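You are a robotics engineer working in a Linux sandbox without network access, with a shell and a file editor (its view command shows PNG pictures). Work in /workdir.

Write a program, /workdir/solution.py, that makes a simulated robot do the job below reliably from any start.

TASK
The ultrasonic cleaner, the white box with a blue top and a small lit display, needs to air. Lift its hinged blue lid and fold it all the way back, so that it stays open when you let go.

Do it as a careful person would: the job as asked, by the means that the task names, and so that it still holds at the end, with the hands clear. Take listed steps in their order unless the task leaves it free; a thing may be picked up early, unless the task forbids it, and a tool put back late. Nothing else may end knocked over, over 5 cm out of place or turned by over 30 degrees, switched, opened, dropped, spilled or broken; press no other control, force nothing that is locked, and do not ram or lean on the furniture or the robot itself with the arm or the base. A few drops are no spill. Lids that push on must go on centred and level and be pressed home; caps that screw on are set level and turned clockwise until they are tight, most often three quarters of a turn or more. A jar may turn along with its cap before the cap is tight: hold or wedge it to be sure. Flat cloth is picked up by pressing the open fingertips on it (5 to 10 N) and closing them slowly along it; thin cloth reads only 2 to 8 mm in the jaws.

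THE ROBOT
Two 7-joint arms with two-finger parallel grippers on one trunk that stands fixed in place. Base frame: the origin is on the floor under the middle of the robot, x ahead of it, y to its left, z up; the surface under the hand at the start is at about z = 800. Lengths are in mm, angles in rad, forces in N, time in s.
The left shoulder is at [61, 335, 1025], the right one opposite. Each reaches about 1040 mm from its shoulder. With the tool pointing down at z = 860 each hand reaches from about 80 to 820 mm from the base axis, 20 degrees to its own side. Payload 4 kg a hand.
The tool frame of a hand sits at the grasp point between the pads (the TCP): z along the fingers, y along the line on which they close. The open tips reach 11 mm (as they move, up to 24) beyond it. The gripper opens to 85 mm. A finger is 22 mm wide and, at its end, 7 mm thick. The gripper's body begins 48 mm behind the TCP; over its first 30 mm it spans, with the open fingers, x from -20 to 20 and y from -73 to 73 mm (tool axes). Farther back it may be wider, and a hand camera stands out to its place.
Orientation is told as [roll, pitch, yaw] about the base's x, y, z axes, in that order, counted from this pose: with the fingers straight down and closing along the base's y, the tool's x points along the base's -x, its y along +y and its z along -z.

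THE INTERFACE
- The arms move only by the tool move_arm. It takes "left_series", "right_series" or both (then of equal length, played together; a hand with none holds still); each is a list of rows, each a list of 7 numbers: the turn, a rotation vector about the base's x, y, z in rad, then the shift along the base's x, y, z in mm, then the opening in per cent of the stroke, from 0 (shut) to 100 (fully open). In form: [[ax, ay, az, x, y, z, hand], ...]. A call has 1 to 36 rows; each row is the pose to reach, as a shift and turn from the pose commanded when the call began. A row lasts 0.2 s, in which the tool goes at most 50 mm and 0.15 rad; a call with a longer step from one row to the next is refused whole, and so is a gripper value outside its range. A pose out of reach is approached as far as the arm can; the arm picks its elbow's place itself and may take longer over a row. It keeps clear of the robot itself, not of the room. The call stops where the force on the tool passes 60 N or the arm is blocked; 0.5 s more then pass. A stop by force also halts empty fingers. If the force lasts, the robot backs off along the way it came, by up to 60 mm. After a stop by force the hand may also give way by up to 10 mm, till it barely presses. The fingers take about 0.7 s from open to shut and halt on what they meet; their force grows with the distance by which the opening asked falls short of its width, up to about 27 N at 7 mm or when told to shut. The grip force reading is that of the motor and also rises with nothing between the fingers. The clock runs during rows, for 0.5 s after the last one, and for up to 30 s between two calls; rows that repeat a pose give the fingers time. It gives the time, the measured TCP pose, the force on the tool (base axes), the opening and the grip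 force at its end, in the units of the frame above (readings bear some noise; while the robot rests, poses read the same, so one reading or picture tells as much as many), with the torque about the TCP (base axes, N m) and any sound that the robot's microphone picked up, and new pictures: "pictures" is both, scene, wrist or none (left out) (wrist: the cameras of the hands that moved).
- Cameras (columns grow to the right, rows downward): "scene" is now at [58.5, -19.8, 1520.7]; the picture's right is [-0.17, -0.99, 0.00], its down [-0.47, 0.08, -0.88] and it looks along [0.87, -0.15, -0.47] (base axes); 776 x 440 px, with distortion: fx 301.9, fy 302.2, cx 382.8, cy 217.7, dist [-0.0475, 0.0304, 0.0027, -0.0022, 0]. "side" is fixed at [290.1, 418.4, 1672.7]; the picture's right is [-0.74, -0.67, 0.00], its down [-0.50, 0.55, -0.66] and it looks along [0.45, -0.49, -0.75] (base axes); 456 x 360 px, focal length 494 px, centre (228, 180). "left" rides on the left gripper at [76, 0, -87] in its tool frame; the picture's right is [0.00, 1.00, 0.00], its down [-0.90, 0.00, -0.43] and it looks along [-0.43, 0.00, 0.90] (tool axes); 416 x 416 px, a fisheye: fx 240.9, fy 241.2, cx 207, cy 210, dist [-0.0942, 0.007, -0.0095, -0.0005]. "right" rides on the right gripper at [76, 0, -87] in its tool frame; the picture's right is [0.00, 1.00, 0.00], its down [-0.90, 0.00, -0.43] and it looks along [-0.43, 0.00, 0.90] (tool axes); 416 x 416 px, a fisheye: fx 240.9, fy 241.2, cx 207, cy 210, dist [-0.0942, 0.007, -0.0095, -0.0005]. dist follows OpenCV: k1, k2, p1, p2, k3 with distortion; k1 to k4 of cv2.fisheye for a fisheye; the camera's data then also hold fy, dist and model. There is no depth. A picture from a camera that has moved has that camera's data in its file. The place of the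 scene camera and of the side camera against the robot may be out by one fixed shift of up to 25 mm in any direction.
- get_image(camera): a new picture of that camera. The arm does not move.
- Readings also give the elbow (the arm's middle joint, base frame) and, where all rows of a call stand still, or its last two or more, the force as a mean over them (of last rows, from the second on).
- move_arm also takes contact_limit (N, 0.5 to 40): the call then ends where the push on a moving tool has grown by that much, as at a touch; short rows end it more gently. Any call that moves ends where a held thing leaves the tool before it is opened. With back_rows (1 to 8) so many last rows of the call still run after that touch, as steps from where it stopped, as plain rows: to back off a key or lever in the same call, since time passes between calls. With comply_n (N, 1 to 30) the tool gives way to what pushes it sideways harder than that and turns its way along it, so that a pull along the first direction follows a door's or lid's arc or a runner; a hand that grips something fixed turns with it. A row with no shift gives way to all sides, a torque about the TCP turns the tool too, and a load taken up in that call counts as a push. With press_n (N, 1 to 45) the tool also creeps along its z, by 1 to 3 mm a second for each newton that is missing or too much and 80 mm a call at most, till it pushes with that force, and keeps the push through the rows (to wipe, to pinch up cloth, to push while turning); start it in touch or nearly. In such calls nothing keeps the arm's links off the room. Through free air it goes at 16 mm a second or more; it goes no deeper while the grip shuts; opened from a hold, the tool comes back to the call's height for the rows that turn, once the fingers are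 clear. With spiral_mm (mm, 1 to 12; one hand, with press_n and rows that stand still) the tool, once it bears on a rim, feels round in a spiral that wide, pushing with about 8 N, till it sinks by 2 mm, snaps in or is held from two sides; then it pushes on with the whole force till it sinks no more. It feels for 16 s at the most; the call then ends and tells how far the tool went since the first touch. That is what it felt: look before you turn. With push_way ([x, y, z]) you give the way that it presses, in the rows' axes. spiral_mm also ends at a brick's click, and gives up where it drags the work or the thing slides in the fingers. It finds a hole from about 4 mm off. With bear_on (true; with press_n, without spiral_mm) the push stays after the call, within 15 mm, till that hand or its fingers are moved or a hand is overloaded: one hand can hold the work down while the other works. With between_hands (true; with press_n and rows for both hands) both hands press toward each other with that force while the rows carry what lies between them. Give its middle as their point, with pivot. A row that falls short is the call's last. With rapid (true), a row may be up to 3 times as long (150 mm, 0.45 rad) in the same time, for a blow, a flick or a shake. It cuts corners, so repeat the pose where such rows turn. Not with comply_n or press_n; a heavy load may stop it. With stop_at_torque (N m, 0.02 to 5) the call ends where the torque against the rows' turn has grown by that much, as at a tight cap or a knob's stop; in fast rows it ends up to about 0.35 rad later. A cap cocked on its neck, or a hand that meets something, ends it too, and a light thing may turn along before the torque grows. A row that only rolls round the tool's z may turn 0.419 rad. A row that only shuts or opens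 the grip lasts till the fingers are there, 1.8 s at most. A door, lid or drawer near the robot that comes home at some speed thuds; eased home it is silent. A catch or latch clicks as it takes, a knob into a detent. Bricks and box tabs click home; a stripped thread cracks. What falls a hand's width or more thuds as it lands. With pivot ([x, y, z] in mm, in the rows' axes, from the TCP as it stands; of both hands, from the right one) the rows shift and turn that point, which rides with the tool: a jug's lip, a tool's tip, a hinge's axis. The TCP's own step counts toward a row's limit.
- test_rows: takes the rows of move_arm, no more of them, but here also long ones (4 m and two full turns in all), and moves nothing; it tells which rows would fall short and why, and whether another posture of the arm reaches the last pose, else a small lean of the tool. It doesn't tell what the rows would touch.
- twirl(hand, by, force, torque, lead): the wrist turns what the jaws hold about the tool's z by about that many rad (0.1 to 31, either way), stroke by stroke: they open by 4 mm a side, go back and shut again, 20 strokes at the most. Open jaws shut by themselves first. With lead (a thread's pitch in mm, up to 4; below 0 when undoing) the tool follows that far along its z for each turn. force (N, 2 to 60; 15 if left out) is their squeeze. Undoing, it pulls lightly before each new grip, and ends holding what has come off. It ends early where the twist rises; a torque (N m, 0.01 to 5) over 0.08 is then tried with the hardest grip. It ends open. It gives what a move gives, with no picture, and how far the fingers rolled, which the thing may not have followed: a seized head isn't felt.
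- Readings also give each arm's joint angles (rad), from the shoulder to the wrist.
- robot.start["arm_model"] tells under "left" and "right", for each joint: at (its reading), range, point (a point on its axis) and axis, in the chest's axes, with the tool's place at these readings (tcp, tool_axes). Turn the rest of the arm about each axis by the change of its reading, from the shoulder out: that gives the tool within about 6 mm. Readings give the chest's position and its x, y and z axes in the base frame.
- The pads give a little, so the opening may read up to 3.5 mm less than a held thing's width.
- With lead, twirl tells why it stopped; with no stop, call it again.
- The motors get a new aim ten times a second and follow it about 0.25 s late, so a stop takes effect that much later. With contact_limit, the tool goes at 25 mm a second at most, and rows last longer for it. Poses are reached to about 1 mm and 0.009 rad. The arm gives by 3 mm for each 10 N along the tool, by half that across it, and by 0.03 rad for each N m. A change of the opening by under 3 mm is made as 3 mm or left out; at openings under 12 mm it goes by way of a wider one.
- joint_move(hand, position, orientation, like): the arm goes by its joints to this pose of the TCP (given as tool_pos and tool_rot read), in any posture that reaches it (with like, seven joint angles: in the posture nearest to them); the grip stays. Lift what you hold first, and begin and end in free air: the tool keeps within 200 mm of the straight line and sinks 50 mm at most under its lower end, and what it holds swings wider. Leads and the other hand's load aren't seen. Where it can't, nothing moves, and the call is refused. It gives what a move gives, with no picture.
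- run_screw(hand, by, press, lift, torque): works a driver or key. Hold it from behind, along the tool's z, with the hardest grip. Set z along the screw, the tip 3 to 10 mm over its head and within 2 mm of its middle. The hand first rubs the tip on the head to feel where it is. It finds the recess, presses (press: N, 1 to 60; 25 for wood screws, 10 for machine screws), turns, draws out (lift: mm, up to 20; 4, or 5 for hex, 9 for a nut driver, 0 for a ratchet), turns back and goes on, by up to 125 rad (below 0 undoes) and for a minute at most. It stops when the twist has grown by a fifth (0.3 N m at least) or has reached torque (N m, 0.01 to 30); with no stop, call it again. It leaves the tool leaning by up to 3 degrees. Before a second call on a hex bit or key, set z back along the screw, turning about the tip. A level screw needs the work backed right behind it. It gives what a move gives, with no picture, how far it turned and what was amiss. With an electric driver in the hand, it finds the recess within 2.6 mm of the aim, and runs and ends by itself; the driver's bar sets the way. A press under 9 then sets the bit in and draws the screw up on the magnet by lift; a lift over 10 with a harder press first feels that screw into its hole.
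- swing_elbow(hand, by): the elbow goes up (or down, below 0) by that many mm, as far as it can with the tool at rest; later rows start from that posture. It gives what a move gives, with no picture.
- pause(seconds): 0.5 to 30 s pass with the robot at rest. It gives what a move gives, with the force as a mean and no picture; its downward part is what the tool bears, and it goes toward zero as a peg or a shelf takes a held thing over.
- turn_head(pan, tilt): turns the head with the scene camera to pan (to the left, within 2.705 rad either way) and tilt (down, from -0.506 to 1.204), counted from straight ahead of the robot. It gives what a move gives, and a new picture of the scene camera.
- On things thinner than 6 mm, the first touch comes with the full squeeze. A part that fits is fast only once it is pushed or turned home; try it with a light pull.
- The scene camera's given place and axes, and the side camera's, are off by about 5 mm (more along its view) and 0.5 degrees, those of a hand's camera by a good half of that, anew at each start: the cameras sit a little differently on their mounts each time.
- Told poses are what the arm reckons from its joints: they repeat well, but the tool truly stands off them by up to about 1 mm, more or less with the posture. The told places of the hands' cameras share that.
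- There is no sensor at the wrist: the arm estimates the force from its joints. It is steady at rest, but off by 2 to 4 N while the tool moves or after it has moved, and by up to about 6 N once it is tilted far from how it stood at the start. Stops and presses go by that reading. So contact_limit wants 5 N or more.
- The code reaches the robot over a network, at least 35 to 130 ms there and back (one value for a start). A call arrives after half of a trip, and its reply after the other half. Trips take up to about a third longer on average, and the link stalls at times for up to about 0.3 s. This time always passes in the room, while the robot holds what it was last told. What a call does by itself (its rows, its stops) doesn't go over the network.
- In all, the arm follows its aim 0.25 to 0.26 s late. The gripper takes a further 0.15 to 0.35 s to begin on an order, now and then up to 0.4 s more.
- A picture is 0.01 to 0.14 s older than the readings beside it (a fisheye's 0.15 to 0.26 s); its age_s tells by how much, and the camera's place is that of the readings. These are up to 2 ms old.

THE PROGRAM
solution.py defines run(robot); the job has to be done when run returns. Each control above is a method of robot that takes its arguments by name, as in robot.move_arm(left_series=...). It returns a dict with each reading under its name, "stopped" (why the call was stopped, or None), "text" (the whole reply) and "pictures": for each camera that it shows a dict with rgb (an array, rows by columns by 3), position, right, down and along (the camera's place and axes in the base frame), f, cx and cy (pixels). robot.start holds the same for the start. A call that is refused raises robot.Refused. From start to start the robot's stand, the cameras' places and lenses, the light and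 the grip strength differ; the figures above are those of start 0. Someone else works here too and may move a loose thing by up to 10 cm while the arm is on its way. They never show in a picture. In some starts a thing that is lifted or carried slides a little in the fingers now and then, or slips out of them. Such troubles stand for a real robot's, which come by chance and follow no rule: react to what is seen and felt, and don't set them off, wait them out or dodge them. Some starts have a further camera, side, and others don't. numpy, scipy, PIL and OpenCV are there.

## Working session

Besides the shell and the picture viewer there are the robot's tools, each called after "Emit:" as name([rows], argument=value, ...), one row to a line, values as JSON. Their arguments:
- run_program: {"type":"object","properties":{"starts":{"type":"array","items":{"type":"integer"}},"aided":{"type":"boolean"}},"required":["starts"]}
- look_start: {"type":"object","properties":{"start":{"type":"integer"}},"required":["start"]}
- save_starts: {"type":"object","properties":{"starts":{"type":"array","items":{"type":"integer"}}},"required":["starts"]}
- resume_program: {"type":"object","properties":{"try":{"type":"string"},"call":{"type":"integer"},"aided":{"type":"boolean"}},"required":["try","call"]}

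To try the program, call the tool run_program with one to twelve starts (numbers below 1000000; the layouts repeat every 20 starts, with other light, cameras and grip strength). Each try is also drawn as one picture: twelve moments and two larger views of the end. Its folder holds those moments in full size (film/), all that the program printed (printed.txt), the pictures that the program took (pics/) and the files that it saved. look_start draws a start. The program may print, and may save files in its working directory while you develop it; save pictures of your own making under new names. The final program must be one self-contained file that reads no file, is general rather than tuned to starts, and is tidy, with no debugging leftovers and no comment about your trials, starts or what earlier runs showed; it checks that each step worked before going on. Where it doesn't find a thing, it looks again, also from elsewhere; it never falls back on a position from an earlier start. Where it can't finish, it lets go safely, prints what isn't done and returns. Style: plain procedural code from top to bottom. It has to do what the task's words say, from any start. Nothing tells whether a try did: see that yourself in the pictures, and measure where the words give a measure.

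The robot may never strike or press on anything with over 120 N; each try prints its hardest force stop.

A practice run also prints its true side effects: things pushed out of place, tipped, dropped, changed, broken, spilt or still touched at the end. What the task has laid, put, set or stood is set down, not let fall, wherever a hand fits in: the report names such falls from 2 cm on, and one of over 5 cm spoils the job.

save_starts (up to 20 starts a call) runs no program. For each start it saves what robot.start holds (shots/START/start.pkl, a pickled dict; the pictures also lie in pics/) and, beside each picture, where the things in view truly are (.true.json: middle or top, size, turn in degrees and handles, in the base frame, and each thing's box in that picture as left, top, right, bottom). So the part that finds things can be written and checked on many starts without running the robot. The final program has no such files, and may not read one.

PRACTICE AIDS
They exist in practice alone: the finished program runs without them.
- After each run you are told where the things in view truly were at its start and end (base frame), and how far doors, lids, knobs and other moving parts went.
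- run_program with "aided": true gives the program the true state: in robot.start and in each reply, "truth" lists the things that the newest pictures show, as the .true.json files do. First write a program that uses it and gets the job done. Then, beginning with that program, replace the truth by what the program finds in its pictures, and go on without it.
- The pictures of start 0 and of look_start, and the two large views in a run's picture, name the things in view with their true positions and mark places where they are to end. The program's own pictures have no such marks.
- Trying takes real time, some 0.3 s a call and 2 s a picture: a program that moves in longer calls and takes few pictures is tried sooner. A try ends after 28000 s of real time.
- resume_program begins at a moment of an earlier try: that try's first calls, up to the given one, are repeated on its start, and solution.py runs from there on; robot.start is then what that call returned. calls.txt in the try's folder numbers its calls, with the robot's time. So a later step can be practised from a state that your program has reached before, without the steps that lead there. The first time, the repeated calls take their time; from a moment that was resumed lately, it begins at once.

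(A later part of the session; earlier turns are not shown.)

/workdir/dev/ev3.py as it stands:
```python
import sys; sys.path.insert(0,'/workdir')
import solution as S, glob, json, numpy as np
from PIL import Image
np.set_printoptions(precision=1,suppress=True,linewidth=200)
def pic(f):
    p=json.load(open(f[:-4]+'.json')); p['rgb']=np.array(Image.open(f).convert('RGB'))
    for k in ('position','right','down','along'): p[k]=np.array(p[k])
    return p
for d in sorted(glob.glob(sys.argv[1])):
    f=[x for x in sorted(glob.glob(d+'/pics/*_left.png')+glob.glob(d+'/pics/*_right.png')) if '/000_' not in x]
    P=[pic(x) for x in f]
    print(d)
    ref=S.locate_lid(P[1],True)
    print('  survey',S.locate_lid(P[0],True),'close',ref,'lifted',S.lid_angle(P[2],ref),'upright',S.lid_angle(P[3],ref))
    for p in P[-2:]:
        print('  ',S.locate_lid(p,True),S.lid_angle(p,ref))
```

View /workdir/runs/009_start3404/film.png

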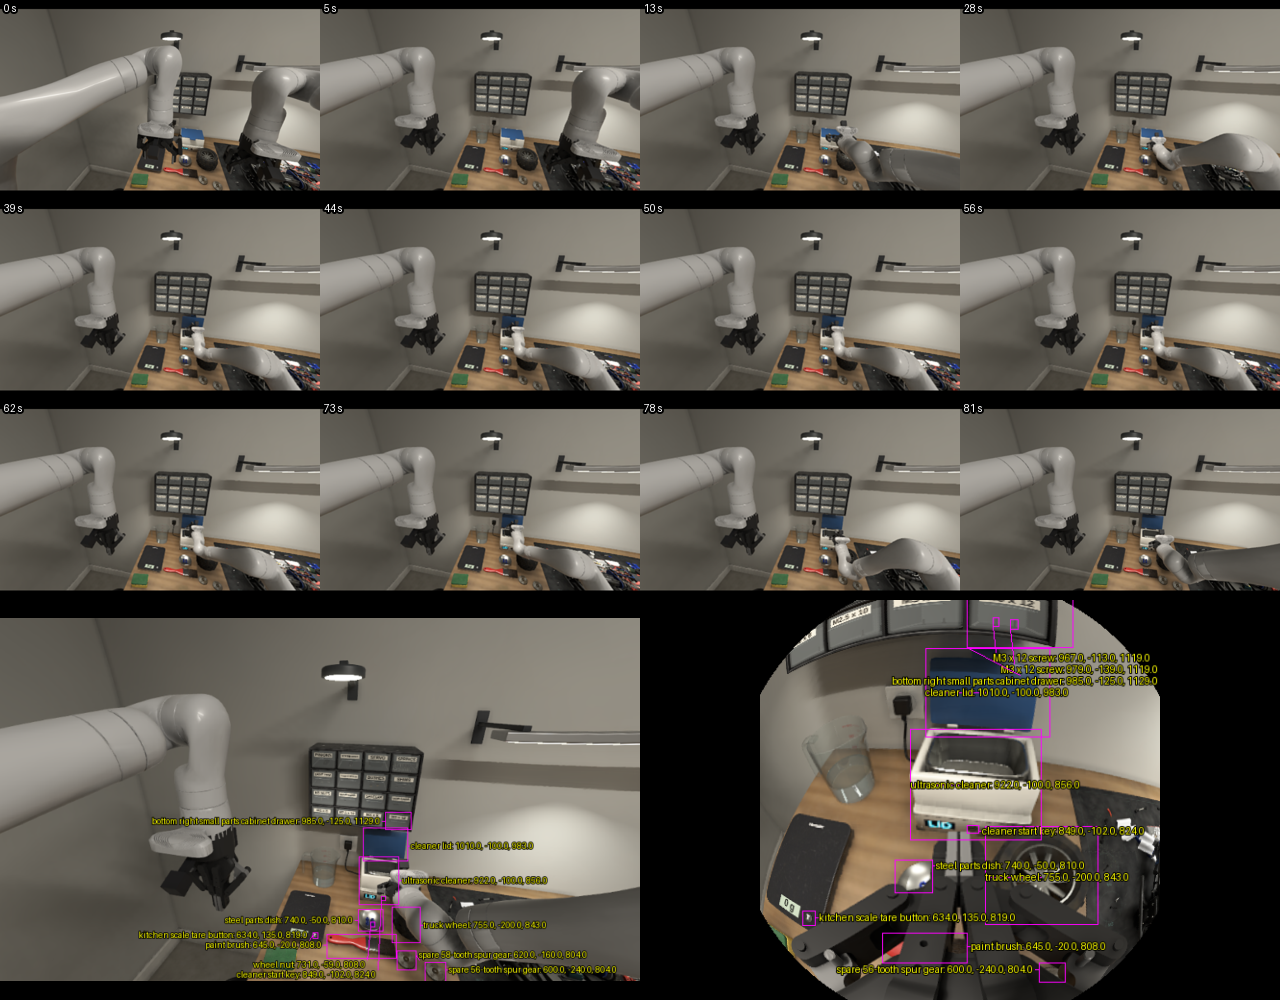

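Emit:
run_program(starts=[14,15,16,17,18,19,7312,60493,240754,505515,777776,999997])

```text
start 14: the program ran to its end; ended at 71 s after 46 calls; force stops 0; side effects: none; picture: runs/010_start14/film.png
truly, at the start (base frame, mm): cleaner lid middle [926.0, 100.0, 917.0], turned to -0.0 degrees (shut 0.0, open 100.0); rear right wheel hub middle [513.0, -284.0, 854.0], turned to 0.0 degrees (shut 0.0, open 360.0); heat-shrink sleeve middle [532.0, -197.0, 805.0], turned -94.0 degrees; spare 56-tooth spur gear middle [600.0, -40.0, 804.0], turned -90.0 degrees
truly, at the end (base frame, mm): cleaner lid middle [1010.0, 100.0, 983.0], turned to 100.0 degrees (shut 0.0, open 100.0); truck wheel middle [755.0, 0.0, 843.0], turned -90.0 degrees; wheel nut middle [731.0, 141.0, 808.0], turned -90.0 degrees; wheel nut middle [749.0, 141.0, 808.0], turned -90.0 degrees; steel parts dish middle [740.0, 150.0, 810.0], turned -90.0 degrees; wheel nut middle [731.0, 159.0, 808.0], turned -90.0 degrees; wheel nut middle [749.0, 159.0, 808.0], turned -90.0 degrees; paint brush middle [645.0, 180.0, 808.0], turned -88.0 degrees; spare 58-tooth spur gear middle [620.0, 40.0, 804.0], turned -90.0 degrees; cleaner start key middle [849.0, 98.0, 824.0], slid to -0.0 (shut 0.0, open 2.0); spare 56-tooth spur gear middle [600.0, -40.0, 804.0], turned -90.0 degrees; M3 x 12 screw middle [967.0, 87.0, 1119.0], turned -90.0 degrees; ultrasonic cleaner middle [922.0, 100.0, 856.0], turned -90.0 degrees; M3 x 8 screw middle [967.0, 184.0, 1117.0], turned -90.0 degrees; bottom right small parts cabinet drawer middle [985.0, 74.0, 1129.0], slid to 0.0 (shut 0.0, open 125.0); bottom third small parts cabinet drawer middle [985.0, 171.0, 1129.0], slid to 0.0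 (shut 0.0, open 125.0)
truly, parts that move: cleaner lid turns from 0 (shut) to 100 (open) degrees: -0 at the start, -0 to 100 on the way, 100 at the end; rear right wheel hub turns from 0 (shut) to 360 (open) degrees: 0 at the start, 0 to 0 on the way, 0 at the end; rear outer door latch turns from 0 (shut) to 90 (open) degrees: 0 at the start, 0 to 0 on the way, 0 at the end; spur gear turns from 0 (shut) to 360 (open) degrees: 0 at the start, 0 to 0 on the way, 0 at the end; bottom right small parts cabinet drawer slides from 0 (shut) to 125 (open) mm: 0 at the start, 0 to 0 on the way, 0 at the end; bottom third small parts cabinet drawer slides from 0 (shut) to 125 (open) mm: 0 at the start, 0 to 0 on the way, 0 at the end; third right small parts cabinet drawer slides from 0 (shut) to 125 (open) mm: 0 at the start, 0 to 0 on the way, 0 at the end; third third small parts cabinet drawer slides from 0 (shut) to 125 (open) mm: 0 at the start, 0 to 0 on the way, 0 at the end
Done: the lid stays open at 100 degrees and the hands are clear.

start 15: the program ran to its end; ended at 67 s after 43 calls; force stops 0; side effects: none; picture: runs/010_start15/film.png
truly, at the start (base frame, mm): cleaner lid middle [926.0, 100.0, 917.0], turned to -0.0 degrees (shut 0.0, open 100.0); paint brush middle [645.0, 180.0, 808.0], turned -88.0 degrees; rear right wheel hub middle [513.0, -284.0, 854.0], turned to 0.0 degrees (shut 0.0, open 360.0); kitchen scale tare button middle [634.0, 335.0, 819.0], slid to -0.0 (shut 0.0, open 2.0); sponge middle [530.0, 420.0, 816.0]; spare 58-tooth spur gear middle [620.0, 40.0, 804.0], turned -90.0 degrees; heat-shrink sleeve middle [532.0, -197.0, 805.0], turned -94.0 degrees
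truly, at the end (base frame, mm): cleaner lid middle [1010.0, 100.0, 983.0], turned to 100.0 degrees (shut 0.0, open 100.0); truck wheel middle [755.0, 0.0, 843.0], turned -90.0 degrees; wheel nut middle [731.0, 141.0, 808.0], turned -90.0 degrees; wheel nut middle [749.0, 141.0, 808.0], turned -90.0 degrees; wheel nut middle [731.0, 159.0, 808.0], turned -90.0 degrees; steel parts dish middle [740.0, 150.0, 810.0], turned -90.0 degrees; wheel nut middle [749.0, 159.0, 808.0], turned -90.0 degrees; paint brush middle [645.0, 180.0, 808.0], turned -88.0 degrees; spare 58-tooth spur gear middle [620.0, 40.0, 804.0], turned -90.0 degrees; cleaner start key middle [849.0, 98.0, 824.0], slid to -0.0 (shut 0.0, open 2.0); spare 56-tooth spur gear middle [600.0, -40.0, 804.0], turned -90.0 degrees; M3 x 12 screw middle [967.0, 87.0, 1119.0], turned -90.0 degrees; ultrasonic cleaner middle [922.0, 100.0, 856.0], turned -90.0 degrees; bottom right small parts cabinet drawer middle [985.0, 74.0, 1129.0], slid to 0.0 (shut 0.0, open 125.0); bottom third small parts cabinet drawer middle [985.0, 171.0, 1129.0], slid to 0.0 (shut 0.0, open 125.0); kitchen scale tare button middle [634.0, 335.0, 819.0], slid to -0.0 (shut 0.0, open 2.0)
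truly, parts that move: cleaner lid turns from 0 (shut) to 100 (open) degrees: -0 at the start, -0 to 100 on the way, 100 at the end; rear right wheel hub turns from 0 (shut) to 360 (open) degrees: 0 at the start, 0 to 0 on the way, 0 at the end; kitchen scale tare button slides from 0 (shut) to 2 (open) mm: -0 at the start, -0 to -0 on the way, -0 at the end; rear outer door latch turns from 0 (shut) to 90 (open) degrees: 0 at the start, 0 to 0 on the way, 0 at the end; bottom right small parts cabinet drawer slides from 0 (shut) to 125 (open) mm: 0 at the start, 0 to 0 on the way, 0 at the end; bottom third small parts cabinet drawer slides from 0 (shut) to 125 (open) mm: 0 at the start, 0 to 0 on the way, 0 at the end; third right small parts cabinet drawer slides from 0 (shut) to 125 (open) mm: 0 at the start, 0 to 0 on the way, 0 at the end; cleaner start key slides from 0 (shut) to 2 (open) mm: -0 at the start, -0 to -0 on the way, -0 at the end
Done: the lid stays open at 100 degrees and the hands are clear.

start 16: the program ran to its end; ended at 66 s after 39 calls; force stops 0; side effects: none; picture: runs/010_start16/film.png
truly, at the start (base frame, mm): cleaner lid middle [926.0, 100.0, 917.0], turned to -0.0 degrees (shut 0.0, open 100.0); rear right wheel hub middle [513.0, -284.0, 854.0], turned to 0.0 degrees (shut 0.0, open 360.0); sponge middle [530.0, 420.0, 816.0]; kitchen scale tare button middle [634.0, 335.0, 819.0], slid to -0.0 (shut 0.0, open 2.0); paint brush middle [645.0, 180.0, 808.0], turned -88.0 degrees; spare 56-tooth spur gear middle [600.0, -40.0, 804.0], turned -90.0 degrees; spare 58-tooth spur gear middle [620.0, 40.0, 804.0], turned -90.0 degrees
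truly, at the end (base frame, mm): cleaner lid middle [1010.0, 100.0, 983.0], turned to 100.0 degrees (shut 0.0, open 100.0); truck wheel middle [755.0, 0.0, 843.0], turned -90.0 degrees; wheel nut middle [731.0, 141.0, 808.0], turned -90.0 degrees; wheel nut middle [749.0, 141.0, 808.0], turned -90.0 degrees; steel parts dish middle [740.0, 150.0, 810.0], turned -90.0 degrees; wheel nut middle [731.0, 159.0, 808.0], turned -90.0 degrees; wheel nut middle [749.0, 159.0, 808.0], turned -90.0 degrees; paint brush middle [645.0, 180.0, 808.0], turned -88.0 degrees; spare 58-tooth spur gear middle [620.0, 40.0, 804.0], turned -90.0 degrees; cleaner start key middle [849.0, 98.0, 824.0], slid to -0.0 (shut 0.0, open 2.0); spare 56-tooth spur gear middle [600.0, -40.0, 804.0], turned -90.0 degrees; ultrasonic cleaner middle [922.0, 100.0, 856.0], turned -90.0 degrees; M3 x 12 screw middle [979.0, 61.0, 1119.0], turned -90.0 degrees; bottom right small parts cabinet drawer middle [985.0, 74.0, 1129.0], slid to 0.0 (shut 0.0, open 125.0); bottom third small parts cabinet drawer middle [985.0, 171.0, 1129.0], slid to 0.0 (shut 0.0, open 125.0); kitchen scale tare button middle [634.0, 335.0, 819.0], slid to -0.0 (shut 0.0, open 2.0)
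truly, parts that move: cleaner lid turns from 0 (shut) to 100 (open) degrees: -0 at the start, -0 to 100 on the way, 100 at the end; rear right wheel hub turns from 0 (shut) to 360 (open) degrees: 0 at the start, 0 to 0 on the way, 0 at the end; kitchen scale tare button slides from 0 (shut) to 2 (open) mm: -0 at the start, -0 to -0 on the way, -0 at the end; spur gear turns from 0 (shut) to 360 (open) degrees: 0 at the start, 0 to 0 on the way, 0 at the end; bottom right small parts cabinet drawer slides from 0 (shut) to 125 (open) mm: 0 at the start, 0 to 0 on the way, 0 at the end; bottom third small parts cabinet drawer slides from 0 (shut) to 125 (open) mm: 0 at the start, 0 to 0 on the way, 0 at the end; third right small parts cabinet drawer slides from 0 (shut) to 125 (open) mm: 0 at the start, 0 to 0 on the way, 0 at the end; third third small parts cabinet drawer slides from 0 (shut) to 125 (open) mm: 0 at the start, 0 to 0 on the way, 0 at the end
Done: the lid stays open at 100 degrees and the hands are clear.

start 17: the program ran to its end; ended at 69 s after 43 calls; force stops 0; side effects: none; picture: runs/010_start17/film.png
truly, at the start (base frame, mm): cleaner lid middle [926.0, 100.0, 917.0], turned to -0.0 degrees (shut 0.0, open 100.0); rear right wheel hub middle [513.0, -284.0, 854.0], turned to 0.0 degrees (shut 0.0, open 360.0); heat-shrink sleeve middle [532.0, -197.0, 805.0], turned -94.0 degrees; paint brush middle [645.0, 180.0, 808.0], turned -88.0 degrees; sponge middle [530.0, 420.0, 816.0]; kitchen scale tare button middle [634.0, 335.0, 819.0], slid to -0.0 (shut 0.0, open 2.0); spare 58-tooth spur gear middle [620.0, 40.0, 804.0], turned -90.0 degrees; spare 56-tooth spur gear middle [600.0, -40.0, 804.0], turned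 -90.0 degrees
truly, at the end (base frame, mm): cleaner lid middle [1010.0, 100.0, 983.0], turned to 100.0 degrees (shut 0.0, open 100.0); truck wheel middle [755.0, 0.0, 843.0], turned -90.0 degrees; wheel nut middle [731.0, 141.0, 808.0], turned -90.0 degrees; wheel nut middle [749.0, 141.0, 808.0], turned -90.0 degrees; wheel nut middle [731.0, 159.0, 808.0], turned -90.0 degrees; steel parts dish middle [740.0, 150.0, 810.0], turned -90.0 degrees; wheel nut middle [749.0, 159.0, 808.0], turned -90.0 degrees; paint brush middle [645.0, 180.0, 808.0], turned -88.0 degrees; spare 58-tooth spur gear middle [620.0, 40.0, 804.0], turned -90.0 degrees; cleaner start key middle [849.0, 98.0, 824.0], slid to -0.0 (shut 0.0, open 2.0); spare 56-tooth spur gear middle [600.0, -40.0, 804.0], turned -90.0 degrees; ultrasonic cleaner middle [922.0, 100.0, 856.0], turned -90.0 degrees; M3 x 8 screw middle [967.0, 184.0, 1117.0], turned -90.0 degrees; bottom right small parts cabinet drawer middle [985.0, 74.0, 1129.0], slid to 0.0 (shut 0.0, open 125.0); bottom third small parts cabinet drawer middle [985.0, 171.0, 1129.0], slid to 0.0 (shut 0.0, open 125.0); kitchen scale tare button middle [634.0, 335.0, 819.0], slid to -0.0 (shut 0.0, open 2.0)
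truly, parts that move: cleaner lid turns from 0 (shut) to 100 (open) degrees: -0 at the start, -0 to 100 on the way, 100 at the end; rear right wheel hub turns from 0 (shut) to 360 (open) degrees: 0 at the start, 0 to 0 on the way, 0 at the end; kitchen scale tare button slides from 0 (shut) to 2 (open) mm: -0 at the start, -0 to -0 on the way, -0 at the end; rear outer door latch turns from 0 (shut) to 90 (open) degrees: 0 at the start, 0 to 0 on the way, 0 at the end; spur gear turns from 0 (shut) to 360 (open) degrees: 0 at the start, 0 to 0 on the way, 0 at the end; bottom right small parts cabinet drawer slides from 0 (shut) to 125 (open) mm: 0 at the start, 0 to 0 on the way, 0 at the end; bottom third small parts cabinet drawer slides from 0 (shut) to 125 (open) mm: 0 at the start, 0 to 0 on the way, 0 at the end; third right small parts cabinet drawer slides from 0 (shut) to 125 (open) mm: 0 at the start, 0 to 0 on the way, 0 at the end
Done: the lid stays open at 100 degrees and the hands are clear.

start 18: the program ran to its end; ended at 69 s after 43 calls; force stops 0; side effects: none; picture: runs/010_start18/film.png
truly, at the start (base frame, mm): cleaner lid middle [926.0, 100.0, 917.0], turned to -0.0 degrees (shut 0.0, open 100.0); rear right wheel hub middle [513.0, -284.0, 854.0], turned to 0.0 degrees (shut 0.0, open 360.0); heat-shrink sleeve middle [532.0, -197.0, 805.0], turned -94.0 degrees; sponge middle [530.0, 420.0, 816.0]; kitchen scale tare button middle [634.0, 335.0, 819.0], slid to -0.0 (shut 0.0, open 2.0); spare 56-tooth spur gear middle [600.0, -40.0, 804.0], turned -90.0 degrees; paint brush middle [645.0, 180.0, 808.0], turned -88.0 degrees
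truly, at the end (base frame, mm): cleaner lid middle [1010.0, 100.0, 983.0], turned to 100.0 degrees (shut 0.0, open 100.0); truck wheel middle [755.0, 0.0, 843.0], turned -90.0 degrees; wheel nut middle [731.0, 141.0, 808.0], turned -90.0 degrees; wheel nut middle [749.0, 141.0, 808.0], turned -90.0 degrees; steel parts dish middle [740.0, 150.0, 810.0], turned -90.0 degrees; wheel nut middle [731.0, 159.0, 808.0], turned -90.0 degrees; paint brush middle [645.0, 180.0, 808.0], turned -88.0 degrees; spare 58-tooth spur gear middle [620.0, 40.0, 804.0], turned -90.0 degrees; cleaner start key middle [849.0, 98.0, 824.0], slid to -0.0 (shut 0.0, open 2.0); spare 56-tooth spur gear middle [600.0, -40.0, 804.0], turned -90.0 degrees; M3 x 12 screw middle [967.0, 87.0, 1119.0], turned -90.0 degrees; ultrasonic cleaner middle [922.0, 100.0, 856.0], turned -90.0 degrees; M3 x 12 screw middle [979.0, 61.0, 1119.0], turned -90.0 degrees; bottom right small parts cabinet drawer middle [985.0, 74.0, 1129.0], slid to 0.0 (shut 0.0, open 125.0); kitchen scale tare button middle [634.0, 335.0, 819.0], slid to -0.0 (shut 0.0, open 2.0); bottom third small parts cabinet drawer middle [985.0, 171.0, 1129.0], slid to 0.0 (shut 0.0, open 125.0)
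truly, parts that move: cleaner lid turns from 0 (shut) to 100 (open) degrees: -0 at the start, -0 to 100 on the way, 100 at the end; rear right wheel hub turns from 0 (shut) to 360 (open) degrees: 0 at the start, 0 to 0 on the way, 0 at the end; kitchen scale tare button slides from 0 (shut) to 2 (open) mm: -0 at the start, -0 to -0 on the way, -0 at the end; rear outer door latch turns from 0 (shut) to 90 (open) degrees: 0 at the start, 0 to 0 on the way, 0 at the end; spur gear turns from 0 (shut) to 360 (open) degrees: 0 at the start, 0 to 0 on the way, 0 at the end; bottom right small parts cabinet drawer slides from 0 (shut) to 125 (open) mm: 0 at the start, 0 to 0 on the way, 0 at the end; bottom third small parts cabinet drawer slides from 0 (shut) to 125 (open) mm: 0 at the start, 0 to 0 on the way, 0 at the end; third right small parts cabinet drawer slides from 0 (shut) to 125 (open) mm: 0 at the start, 0 to 0 on the way, 0 at the end
Done: the lid stays open at 99 degrees and the hands are clear.

start 19: the program ran to its end; ended at 72 s after 45 calls; force stops 0; side effects: none; picture: runs/010_start19/film.png
truly, at the start (base frame, mm): cleaner lid middle [926.0, 100.0, 917.0], turned to -0.0 degrees (shut 0.0, open 100.0); rear right wheel hub middle [513.0, -284.0, 854.0], turned to 0.0 degrees (shut 0.0, open 360.0); heat-shrink sleeve middle [532.0, -197.0, 805.0], turned -94.0 degrees; spare 56-tooth spur gear middle [600.0, -40.0, 804.0], turned -90.0 degrees
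truly, at the end (base frame, mm): cleaner lid middle [1010.0, 100.0, 983.0], turned to 100.0 degrees (shut 0.0, open 100.0); truck wheel middle [755.0, 0.0, 843.0], turned -90.0 degrees; wheel nut middle [731.0, 141.0, 808.0], turned -90.0 degrees; wheel nut middle [749.0, 141.0, 808.0], turned -90.0 degrees; steel parts dish middle [740.0, 150.0, 810.0], turned -90.0 degrees; wheel nut middle [731.0, 159.0, 808.0], turned -90.0 degrees; wheel nut middle [749.0, 159.0, 808.0], turned -90.0 degrees; paint brush middle [645.0, 180.0, 808.0], turned -88.0 degrees; spare 58-tooth spur gear middle [620.0, 40.0, 804.0], turned -90.0 degrees; cleaner start key middle [849.0, 98.0, 824.0], slid to -0.0 (shut 0.0, open 2.0); spare 56-tooth spur gear middle [600.0, -40.0, 804.0], turned -90.0 degrees; M3 x 12 screw middle [967.0, 87.0, 1119.0], turned -90.0 degrees; ultrasonic cleaner middle [922.0, 100.0, 856.0], turned -90.0 degrees; M3 x 8 screw middle [967.0, 184.0, 1117.0], turned -90.0 degrees; bottom right small parts cabinet drawer middle [985.0, 74.0, 1129.0], slid to 0.0 (shut 0.0, open 125.0); bottom third small parts cabinet drawer middle [985.0, 171.0, 1129.0], slid to 0.0 (shut 0.0, open 125.0)
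truly, parts that move: cleaner lid turns from 0 (shut) to 100 (open) degrees: -0 at the start, -0 to 100 on the way, 100 at the end; rear right wheel hub turns from 0 (shut) to 360 (open) degrees: 0 at the start, 0 to 0 on the way, 0 at the end; spur gear turns from 0 (shut) to 360 (open) degrees: 0 at the start, 0 to 0 on the way, 0 at the end; bottom right small parts cabinet drawer slides from 0 (shut) to 125 (open) mm: 0 at the start, 0 to 0 on the way, 0 at the end; bottom third small parts cabinet drawer slides from 0 (shut) to 125 (open) mm: 0 at the start, 0 to 0 on the way, 0 at the end; third right small parts cabinet drawer slides from 0 (shut) to 125 (open) mm: 0 at the start, 0 to 0 on the way, 0 at the end; cleaner start key slides from 0 (shut) to 2 (open) mm: -0 at the start, -0 to -0 on the way, -0 at the end; third third small parts cabinet drawer slides from 0 (shut) to 125 (open) mm: 0 at the start, 0 to 0 on the way, 0 at the end
Done: the lid stays open at 98 degrees and the hands are clear.

start 7312: the program ran to its end; ended at 72 s after 43 calls; force stops 0; side effects: none; picture: runs/010_start7312/film.png
truly, at the start (base frame, mm): cleaner lid middle [926.0, 50.0, 917.0], turned to -0.0 degrees (shut 0.0, open 100.0); rear right wheel hub middle [513.0, -334.0, 854.0], turned to 0.0 degrees (shut 0.0, open 360.0); sponge middle [530.0, 370.0, 816.0]; spare 56-tooth spur gear middle [600.0, -90.0, 804.0], turned -90.0 degrees; kitchen scale tare button middle [634.0, 285.0, 819.0], slid to -0.0 (shut 0.0, open 2.0); spare 58-tooth spur gear middle [620.0, -10.0, 804.0], turned -90.0 degrees
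truly, at the end (base frame, mm): cleaner lid middle [1010.0, 50.0, 983.0], turned to 100.0 degrees (shut 0.0, open 100.0); truck wheel middle [755.0, -50.0, 843.0], turned -90.0 degrees; wheel nut middle [731.0, 91.0, 808.0], turned -90.0 degrees; wheel nut middle [749.0, 91.0, 808.0], turned -90.0 degrees; wheel nut middle [731.0, 109.0, 808.0], turned -90.0 degrees; steel parts dish middle [740.0, 100.0, 810.0], turned -90.0 degrees; wheel nut middle [749.0, 109.0, 808.0], turned -90.0 degrees; paint brush middle [645.0, 130.0, 808.0], turned -88.0 degrees; spare 58-tooth spur gear middle [620.0, -10.0, 804.0], turned -90.0 degrees; cleaner start key middle [849.0, 48.0, 824.0], slid to -0.0 (shut 0.0, open 2.0); spare 56-tooth spur gear middle [600.0, -90.0, 804.0], turned -90.0 degrees; M3 x 8 screw middle [967.0, 134.0, 1117.0], turned -90.0 degrees; ultrasonic cleaner middle [922.0, 50.0, 856.0], turned -90.0 degrees; M3 x 12 screw middle [979.0, 11.0, 1119.0], turned -90.0 degrees; bottom right small parts cabinet drawer middle [985.0, 25.0, 1129.0], slid to 0.0 (shut 0.0, open 125.0); bottom third small parts cabinet drawer middle [985.0, 122.0, 1129.0], slid to 0.0 (shut 0.0, open 125.0)
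truly, parts that move: cleaner lid turns from 0 (shut) to 100 (open) degrees: -0 at the start, -0 to 100 on the way, 100 at the end; rear right wheel hub turns from 0 (shut) to 360 (open) degrees: 0 at the start, 0 to 0 on the way, 0 at the end; kitchen scale tare button slides from 0 (shut) to 2 (open) mm: -0 at the start, -0 to -0 on the way, -0 at the end; bottom right small parts cabinet drawer slides from 0 (shut) to 125 (open) mm: 0 at the start, 0 to 0 on the way, 0 at the end; cleaner start key slides from 0 (shut) to 2 (open) mm: -0 at the start, -0 to -0 on the way, -0 at the end; bottom third small parts cabinet drawer slides from 0 (shut) to 125 (open) mm: 0 at the start, 0 to 0 on the way, 0 at the end; third right small parts cabinet drawer slides from 0 (shut) to 125 (open) mm: 0 at the start, 0 to 0 on the way, 0 at the end; bottom second small parts cabinet drawer slides from 0 (shut) to 125 (open) mm: 0 at the start, 0 to 0 on the way, 0 at the end
Done: the lid stays open at 100 degrees and the hands are clear.

start 60493: the program ran to its end; ended at 71 s after 44 calls; force stops 0; side effects: none; picture: runs/010_start60493/film.png
truly, at the start (base frame, mm): cleaner lid middle [926.0, -100.0, 917.0], turned to -0.0 degrees (shut 0.0, open 100.0); rear right wheel hub middle [513.0, -484.0, 854.0], turned to 0.0 degrees (shut 0.0, open 360.0); spare 56-tooth spur gear middle [600.0, -240.0, 804.0], turned -90.0 degrees; sponge middle [530.0, 220.0, 816.0]; spare 58-tooth spur gear middle [620.0, -160.0, 804.0], turned -90.0 degrees
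truly, at the end (base frame, mm): cleaner lid middle [1010.0, -100.0, 983.0], turned to 100.0 degrees (shut 0.0, open 100.0); truck wheel middle [755.0, -200.0, 843.0], turned -90.0 degrees; wheel nut middle [731.0, -59.0, 808.0], turned -90.0 degrees; wheel nut middle [731.0, -41.0, 808.0], turned -90.0 degrees; steel parts dish middle [740.0, -50.0, 810.0], turned -90.0 degrees; paint brush middle [645.0, -20.0, 808.0], turned -88.0 degrees; spare 58-tooth spur gear middle [620.0, -160.0, 804.0], turned -90.0 degrees; cleaner start key middle [849.0, -102.0, 824.0], slid to -0.0 (shut 0.0, open 2.0); spare 56-tooth spur gear middle [600.0, -240.0, 804.0], turned -90.0 degrees; M3 x 12 screw middle [966.0, -113.0, 1119.0], turned -90.0 degrees; ultrasonic cleaner middle [922.0, -100.0, 856.0], turned -90.0 degrees; M3 x 12 screw middle [978.0, -139.0, 1119.0], turned -90.0 degrees; bottom right small parts cabinet drawer middle [985.0, -126.0, 1129.0], slid to 0.0 (shut 0.0, open 125.0); bottom third small parts cabinet drawer middle [985.0, -29.0, 1129.0], slid to 0.0 (shut 0.0, open 125.0); kitchen scale tare button middle [634.0, 135.0, 819.0], slid to -0.0 (shut 0.0, open 2.0); third right small parts cabinet drawer middle [985.0, -126.0, 1202.0], slid to 0.0 (shut 0.0, open 125.0)
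truly, parts that move: cleaner lid turns from 0 (shut) to 100 (open) degrees: -0 at the start, -0 to 100 on the way, 100 at the end; rear right wheel hub turns from 0 (shut) to 360 (open) degrees: 0 at the start, 0 to 0 on the way, 0 at the end; bottom right small parts cabinet drawer slides from 0 (shut) to 125 (open) mm: 0 at the start, 0 to 0 on the way, 0 at the end; bottom third small parts cabinet drawer slides from 0 (shut) to 125 (open) mm: 0 at the start, 0 to 0 on the way, 0 at the end; third right small parts cabinet drawer slides from 0 (shut) to 125 (open) mm: 0 at the start, 0 to 0 on the way, 0 at the end; cleaner start key slides from 0 (shut) to 2 (open) mm: -0 at the start, -0 to -0 on the way, -0 at the end; third third small parts cabinet drawer slides from 0 (shut) to 125 (open) mm: 0 at the start, 0 to 0 on the way, 0 at the end; bottom second small parts cabinet drawer slides from 0 (shut) to 125 (open) mm: 0 at the start, 0 to 0 on the way, 0 at the end
Done: the lid stays open at 100 degrees and the hands are clear.

start 240754: the program ran to its end; ended at 64 s after 40 calls; force stops 0; side effects: none; picture: runs/010_start240754/film.png
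truly, at the start (base frame, mm): cleaner lid middle [926.0, 100.0, 917.0], turned to -0.0 degrees (shut 0.0, open 100.0); rear right wheel hub middle [513.0, -284.0, 854.0], turned to 0.0 degrees (shut 0.0, open 360.0); heat-shrink sleeve middle [532.0, -197.0, 805.0], turned -94.0 degrees; spare 56-tooth spur gear middle [600.0, -40.0, 804.0], turned -90.0 degrees
truly, at the end (base frame, mm): cleaner lid middle [1010.0, 100.0, 983.0], turned to 100.0 degrees (shut 0.0, open 100.0); truck wheel middle [755.0, 0.0, 843.0], turned -90.0 degrees; wheel nut middle [731.0, 141.0, 808.0], turned -90.0 degrees; wheel nut middle [749.0, 141.0, 808.0], turned -90.0 degrees; steel parts dish middle [740.0, 150.0, 810.0], turned -90.0 degrees; wheel nut middle [731.0, 159.0, 808.0], turned -90.0 degrees; wheel nut middle [749.0, 159.0, 808.0], turned -90.0 degrees; paint brush middle [645.0, 180.0, 808.0], turned -88.0 degrees; spare 58-tooth spur gear middle [620.0, 40.0, 804.0], turned -90.0 degrees; cleaner start key middle [849.0, 98.0, 824.0], slid to -0.0 (shut 0.0, open 2.0); spare 56-tooth spur gear middle [600.0, -40.0, 804.0], turned -90.0 degrees; M3 x 12 screw middle [967.0, 87.0, 1119.0], turned -90.0 degrees; ultrasonic cleaner middle [922.0, 100.0, 856.0], turned -90.0 degrees; bottom right small parts cabinet drawer middle [985.0, 74.0, 1129.0], slid to 0.0 (shut 0.0, open 125.0); bottom third small parts cabinet drawer middle [985.0, 171.0, 1129.0], slid to 0.0 (shut 0.0, open 125.0); spare rod end middle [967.0, 81.0, 1187.0], turned -90.0 degrees
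truly, parts that move: cleaner lid turns from 0 (shut) to 100 (open) degrees: -0 at the start, -0 to 100 on the way, 100 at the end; rear right wheel hub turns from 0 (shut) to 360 (open) degrees: 0 at the start, 0 to 0 on the way, 0 at the end; rear outer door latch turns from 0 (shut) to 90 (open) degrees: 0 at the start, 0 to 0 on the way, 0 at the end; spur gear turns from 0 (shut) to 360 (open) degrees: 0 at the start, 0 to 0 on the way, 0 at the end; bottom right small parts cabinet drawer slides from 0 (shut) to 125 (open) mm: 0 at the start, 0 to 0 on the way, 0 at the end; bottom third small parts cabinet drawer slides from 0 (shut) to 125 (open) mm: 0 at the start, 0 to 0 on the way, 0 at the end; third right small parts cabinet drawer slides from 0 (shut) to 125 (open) mm: 0 at the start, 0 to 0 on the way, 0 at the end; cleaner start key slides from 0 (shut) to 2 (open) mm: -0 at the start, -0 to -0 on the way, -0 at the end
Done: the lid stays open at 98 degrees and the hands are clear.

start 505515: the program ran to its end; ended at 80 s after 49 calls; force stops 0; side effects: none; picture: runs/010_start505515/film.png
truly, at the start (base frame, mm): cleaner lid middle [926.0, 100.0, 917.0], turned to -0.0 degrees (shut 0.0, open 100.0); rear right wheel hub middle [513.0, -284.0, 854.0], turned to 0.0 degrees (shut 0.0, open 360.0); heat-shrink sleeve middle [532.0, -197.0, 805.0], turned -94.0 degrees; spare 56-tooth spur gear middle [600.0, -40.0, 804.0], turned -90.0 degrees; spare 58-tooth spur gear middle [620.0, 40.0, 804.0], turned -90.0 degrees
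truly, at the end (base frame, mm): cleaner lid middle [1011.0, 99.0, 983.0], turned to 99.8 degrees (shut 0.0, open 100.0); truck wheel middle [755.0, 0.0, 843.0], turned -90.0 degrees; wheel nut middle [731.0, 141.0, 808.0], turned -90.0 degrees; wheel nut middle [749.0, 141.0, 808.0], turned -90.0 degrees; steel parts dish middle [740.0, 150.0, 810.0], turned -90.0 degrees; wheel nut middle [731.0, 159.0, 808.0], turned -90.0 degrees; wheel nut middle [749.0, 159.0, 808.0], turned -90.0 degrees; paint brush middle [645.0, 180.0, 808.0], turned -88.0 degrees; spare 58-tooth spur gear middle [620.0, 40.0, 804.0], turned -90.0 degrees; cleaner start key middle [850.0, 98.0, 824.0], slid to -0.0 (shut 0.0, open 2.0); spare 56-tooth spur gear middle [600.0, -40.0, 804.0], turned -90.0 degrees; M3 x 12 screw middle [967.0, 87.0, 1119.0], turned -90.0 degrees; ultrasonic cleaner middle [923.0, 100.0, 856.0], turned -90.0 degrees; M3 x 8 screw middle [967.0, 184.0, 1117.0], turned -90.0 degrees; M3 x 12 screw middle [979.0, 61.0, 1119.0], turned -90.0 degrees; bottom right small parts cabinet drawer middle [985.0, 74.0, 1129.0], slid to 0.0 (shut 0.0, open 125.0)
truly, parts that move: cleaner lid turns from 0 (shut) to 100 (open) degrees: -0 at the start, -0 to 100 on the way, 99.8 at the end; rear right wheel hub turns from 0 (shut) to 360 (open) degrees: 0 at the start, 0 to 0 on the way, 0 at the end; rear outer door latch turns from 0 (shut) to 90 (open) degrees: 0 at the start, 0 to 0 on the way, 0 at the end; spur gear turns from 0 (shut) to 360 (open) degrees: 0 at the start, 0 to 0 on the way, 0 at the end; bottom right small parts cabinet drawer slides from 0 (shut) to 125 (open) mm: 0 at the start, 0 to 0 on the way, 0 at the end; bottom third small parts cabinet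 drawer slides from 0 (shut) to 125 (open) mm: 0 at the start, 0 to 0 on the way, 0 at the end; third right small parts cabinet drawer slides from 0 (shut) to 125 (open) mm: 0 at the start, 0 to 0 on the way, 0 at the end; third third small parts cabinet drawer slides from 0 (shut) to 125 (open) mm: 0 at the start, 0 to 0 on the way, 0 at the end
Done: the lid stays open at 99 degrees and the hands are clear.

start 777776: the program ran to its end; ended at 68 s after 41 calls; force stops 0; side effects: none; picture: runs/010_start777776/film.png
truly, at the start (base frame, mm): cleaner lid middle [926.0, 100.0, 917.0], turned to -0.0 degrees (shut 0.0, open 100.0); rear right wheel hub middle [513.0, -284.0, 854.0], turned to 0.0 degrees (shut 0.0, open 360.0); sponge middle [530.0, 420.0, 816.0]; kitchen scale tare button middle [634.0, 335.0, 819.0], slid to -0.0 (shut 0.0, open 2.0); paint brush middle [645.0, 180.0, 808.0], turned -88.0 degrees; spare 56-tooth spur gear middle [600.0, -40.0, 804.0], turned -90.0 degrees
truly, at the end (base frame, mm): cleaner lid middle [1010.0, 100.0, 983.0], turned to 100.0 degrees (shut 0.0, open 100.0); truck wheel middle [755.0, 0.0, 843.0], turned -90.0 degrees; wheel nut middle [731.0, 141.0, 808.0], turned -90.0 degrees; wheel nut middle [749.0, 141.0, 808.0], turned -90.0 degrees; steel parts dish middle [740.0, 150.0, 810.0], turned -90.0 degrees; wheel nut middle [731.0, 159.0, 808.0], turned -90.0 degrees; wheel nut middle [749.0, 159.0, 808.0], turned -90.0 degrees; paint brush middle [645.0, 180.0, 808.0], turned -88.0 degrees; spare 58-tooth spur gear middle [620.0, 40.0, 804.0], turned -90.0 degrees; cleaner start key middle [849.0, 98.0, 824.0], slid to -0.0 (shut 0.0, open 2.0); spare 56-tooth spur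 gear middle [600.0, -40.0, 804.0], turned -90.0 degrees; M3 x 12 screw middle [967.0, 87.0, 1119.0], turned -90.0 degrees; ultrasonic cleaner middle [922.0, 100.0, 856.0], turned -90.0 degrees; M3 x 8 screw middle [967.0, 184.0, 1117.0], turned -90.0 degrees; bottom right small parts cabinet drawer middle [985.0, 75.0, 1129.0], slid to 0.0 (shut 0.0, open 125.0); bottom third small parts cabinet drawer middle [985.0, 172.0, 1129.0], slid to 0.0 (shut 0.0, open 125.0)
truly, parts that move: cleaner lid turns from 0 (shut) to 100 (open) degrees: -0 at the start, -0 to 100 on the way, 100 at the end; rear right wheel hub turns from 0 (shut) to 360 (open) degrees: 0 at the start, 0 to 0 on the way, 0 at the end; kitchen scale tare button slides from 0 (shut) to 2 (open) mm: -0 at the start, -0 to -0 on the way, -0 at the end; rear outer door latch turns from 0 (shut) to 90 (open) degrees: 0 at the start, 0 to 0 on the way, 0 at the end; spur gear turns from 0 (shut) to 360 (open) degrees: 0 at the start, 0 to 0 on the way, 0 at the end; bottom right small parts cabinet drawer slides from 0 (shut) to 125 (open) mm: 0 at the start, 0 to 0 on the way, 0 at the end; bottom third small parts cabinet drawer slides from 0 (shut) to 125 (open) mm: 0 at the start, 0 to 0 on the way, 0 at the end; cleaner start key slides from 0 (shut) to 2 (open) mm: -0 at the start, -0 to -0 on the way, -0 at the end
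Done: the lid stays open at 100 degrees and the hands are clear.

start 999997: the program ran to its end; ended at 64 s after 40 calls; force stops 0; side effects: none; picture: runs/010_start999997/film.png
truly, at the start (base frame, mm): cleaner lid middle [926.0, 100.0, 917.0], turned to -0.0 degrees (shut 0.0, open 100.0); rear right wheel hub middle [513.0, -284.0, 854.0], turned to 0.0 degrees (shut 0.0, open 360.0); heat-shrink sleeve middle [532.0, -197.0, 805.0], turned -94.0 degrees; sponge middle [530.0, 420.0, 816.0]; kitchen scale tare button middle [634.0, 335.0, 819.0], slid to -0.0 (shut 0.0, open 2.0); paint brush middle [645.0, 180.0, 808.0], turned -88.0 degrees; spare 56-tooth spur gear middle [600.0, -40.0, 804.0], turned -90.0 degrees
truly, at the end (base frame, mm): cleaner lid middle [1010.0, 100.0, 983.0], turned to 100.0 degrees (shut 0.0, open 100.0); truck wheel middle [755.0, 0.0, 843.0], turned -90.0 degrees; wheel nut middle [731.0, 141.0, 808.0], turned -90.0 degrees; wheel nut middle [749.0, 141.0, 808.0], turned -90.0 degrees; wheel nut middle [731.0, 159.0, 808.0], turned -90.0 degrees; steel parts dish middle [740.0, 150.0, 810.0], turned -90.0 degrees; wheel nut middle [749.0, 159.0, 808.0], turned -90.0 degrees; paint brush middle [645.0, 180.0, 808.0], turned -88.0 degrees; spare 58-tooth spur gear middle [620.0, 40.0, 804.0], turned -90.0 degrees; cleaner start key middle [849.0, 98.0, 824.0], slid to -0.0 (shut 0.0, open 2.0); spare 56-tooth spur gear middle [600.0, -40.0, 804.0], turned -90.0 degrees; M3 x 12 screw middle [967.0, 87.0, 1119.0], turned -90.0 degrees; ultrasonic cleaner middle [922.0, 100.0, 856.0], turned -90.0 degrees; M3 x 8 screw middle [967.0, 184.0, 1117.0], turned -90.0 degrees; M3 x 12 screw middle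 [979.0, 61.0, 1119.0], turned -90.0 degrees; bottom right small parts cabinet drawer middle [985.0, 74.0, 1129.0], slid to 0.0 (shut 0.0, open 125.0)
truly, parts that move: cleaner lid turns from 0 (shut) to 100 (open) degrees: -0 at the start, -0 to 100 on the way, 100 at the end; rear right wheel hub turns from 0 (shut) to 360 (open) degrees: 0 at the start, 0 to 0 on the way, 0 at the end; kitchen scale tare button slides from 0 (shut) to 2 (open) mm: -0 at the start, -0 to -0 on the way, -0 at the end; rear outer door latch turns from 0 (shut) to 90 (open) degrees: 0 at the start, 0 to 0 on the way, 0 at the end; spur gear turns from 0 (shut) to 360 (open) degrees: 0 at the start, 0 to 0 on the way, 0 at the end; bottom right small parts cabinet drawer slides from 0 (shut) to 125 (open) mm: 0 at the start, 0 to 0 on the way, 0 at the end; bottom third small parts cabinet drawer slides from 0 (shut) to 125 (open) mm: 0 at the start, 0 to 0 on the way, 0 at the end; third right small parts cabinet drawer slides from 0 (shut) to 125 (open) mm: 0 at the start, 0 to 0 on the way, 0 at the end
Done: the lid stays open at 100 degrees and the hands are clear.
```

```bash
cd /workdir && awk '{print $4}' runs/010_start505515/calls.txt | uniq -c | tr -s ' ' | tr '\n' ','; echo; python dev/ev3.py 'runs/010_start505515'; md5sum solution.py runs/010_start505515/solution.py; grep -n -i -E "truth|INJ|debug|trial|pickle|imwrite" solution.py
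```

```text
 2 pause, 1 move_arm, 1 joint_move, 1 pause, 1 move_arm, 1 get_image, 1 pause, 1 move_arm, 1 get_image, 1 pause, 1 move_arm, 1 pause, 1 move_arm, 1 get_image, 1 pause, 1 move_arm, 1 get_image, 1 pause, 23 move_arm, 2 pause, 1 move_arm, 1 get_image, 1 pause, 1 move_arm, 1 get_image,
runs/010_start505515
  survey [1000.3  101.8  915.9    0.3    0. ] close [999.7 101.2 915.    0.3   0. ] lifted 14 upright 89
   [1001.3  100.7  916.8    0.4   99.5] 99
   [1003.1  101.8  914.4   -0.2   97.7] 101
f65d1325b0a272343cc3f964a4b7103d  solution.py
f65d1325b0a272343cc3f964a4b7103d  runs/010_start505515/solution.py
```

View /workdir/runs/010_start505515/film.png

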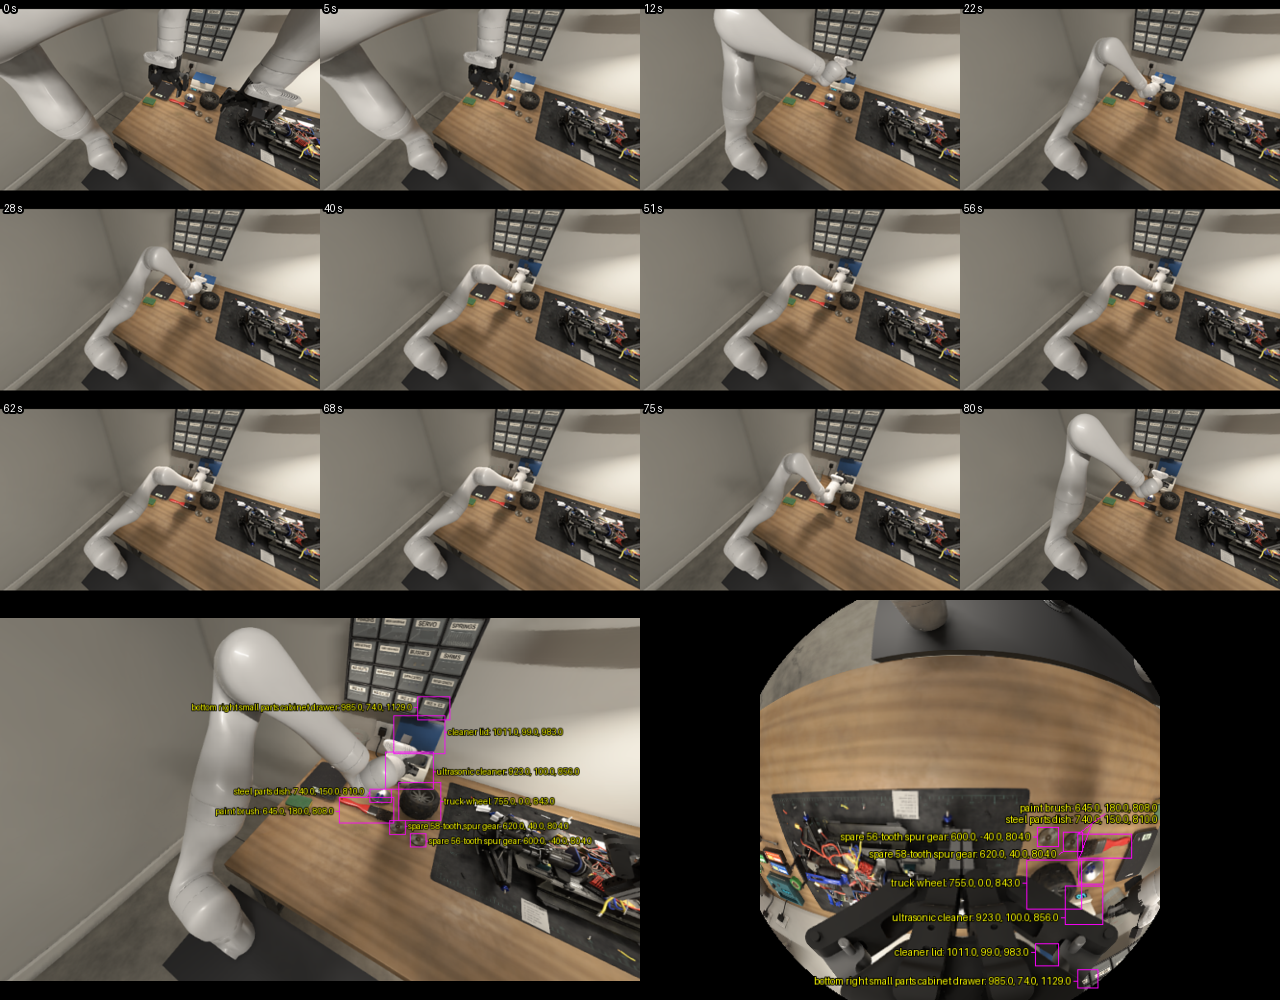

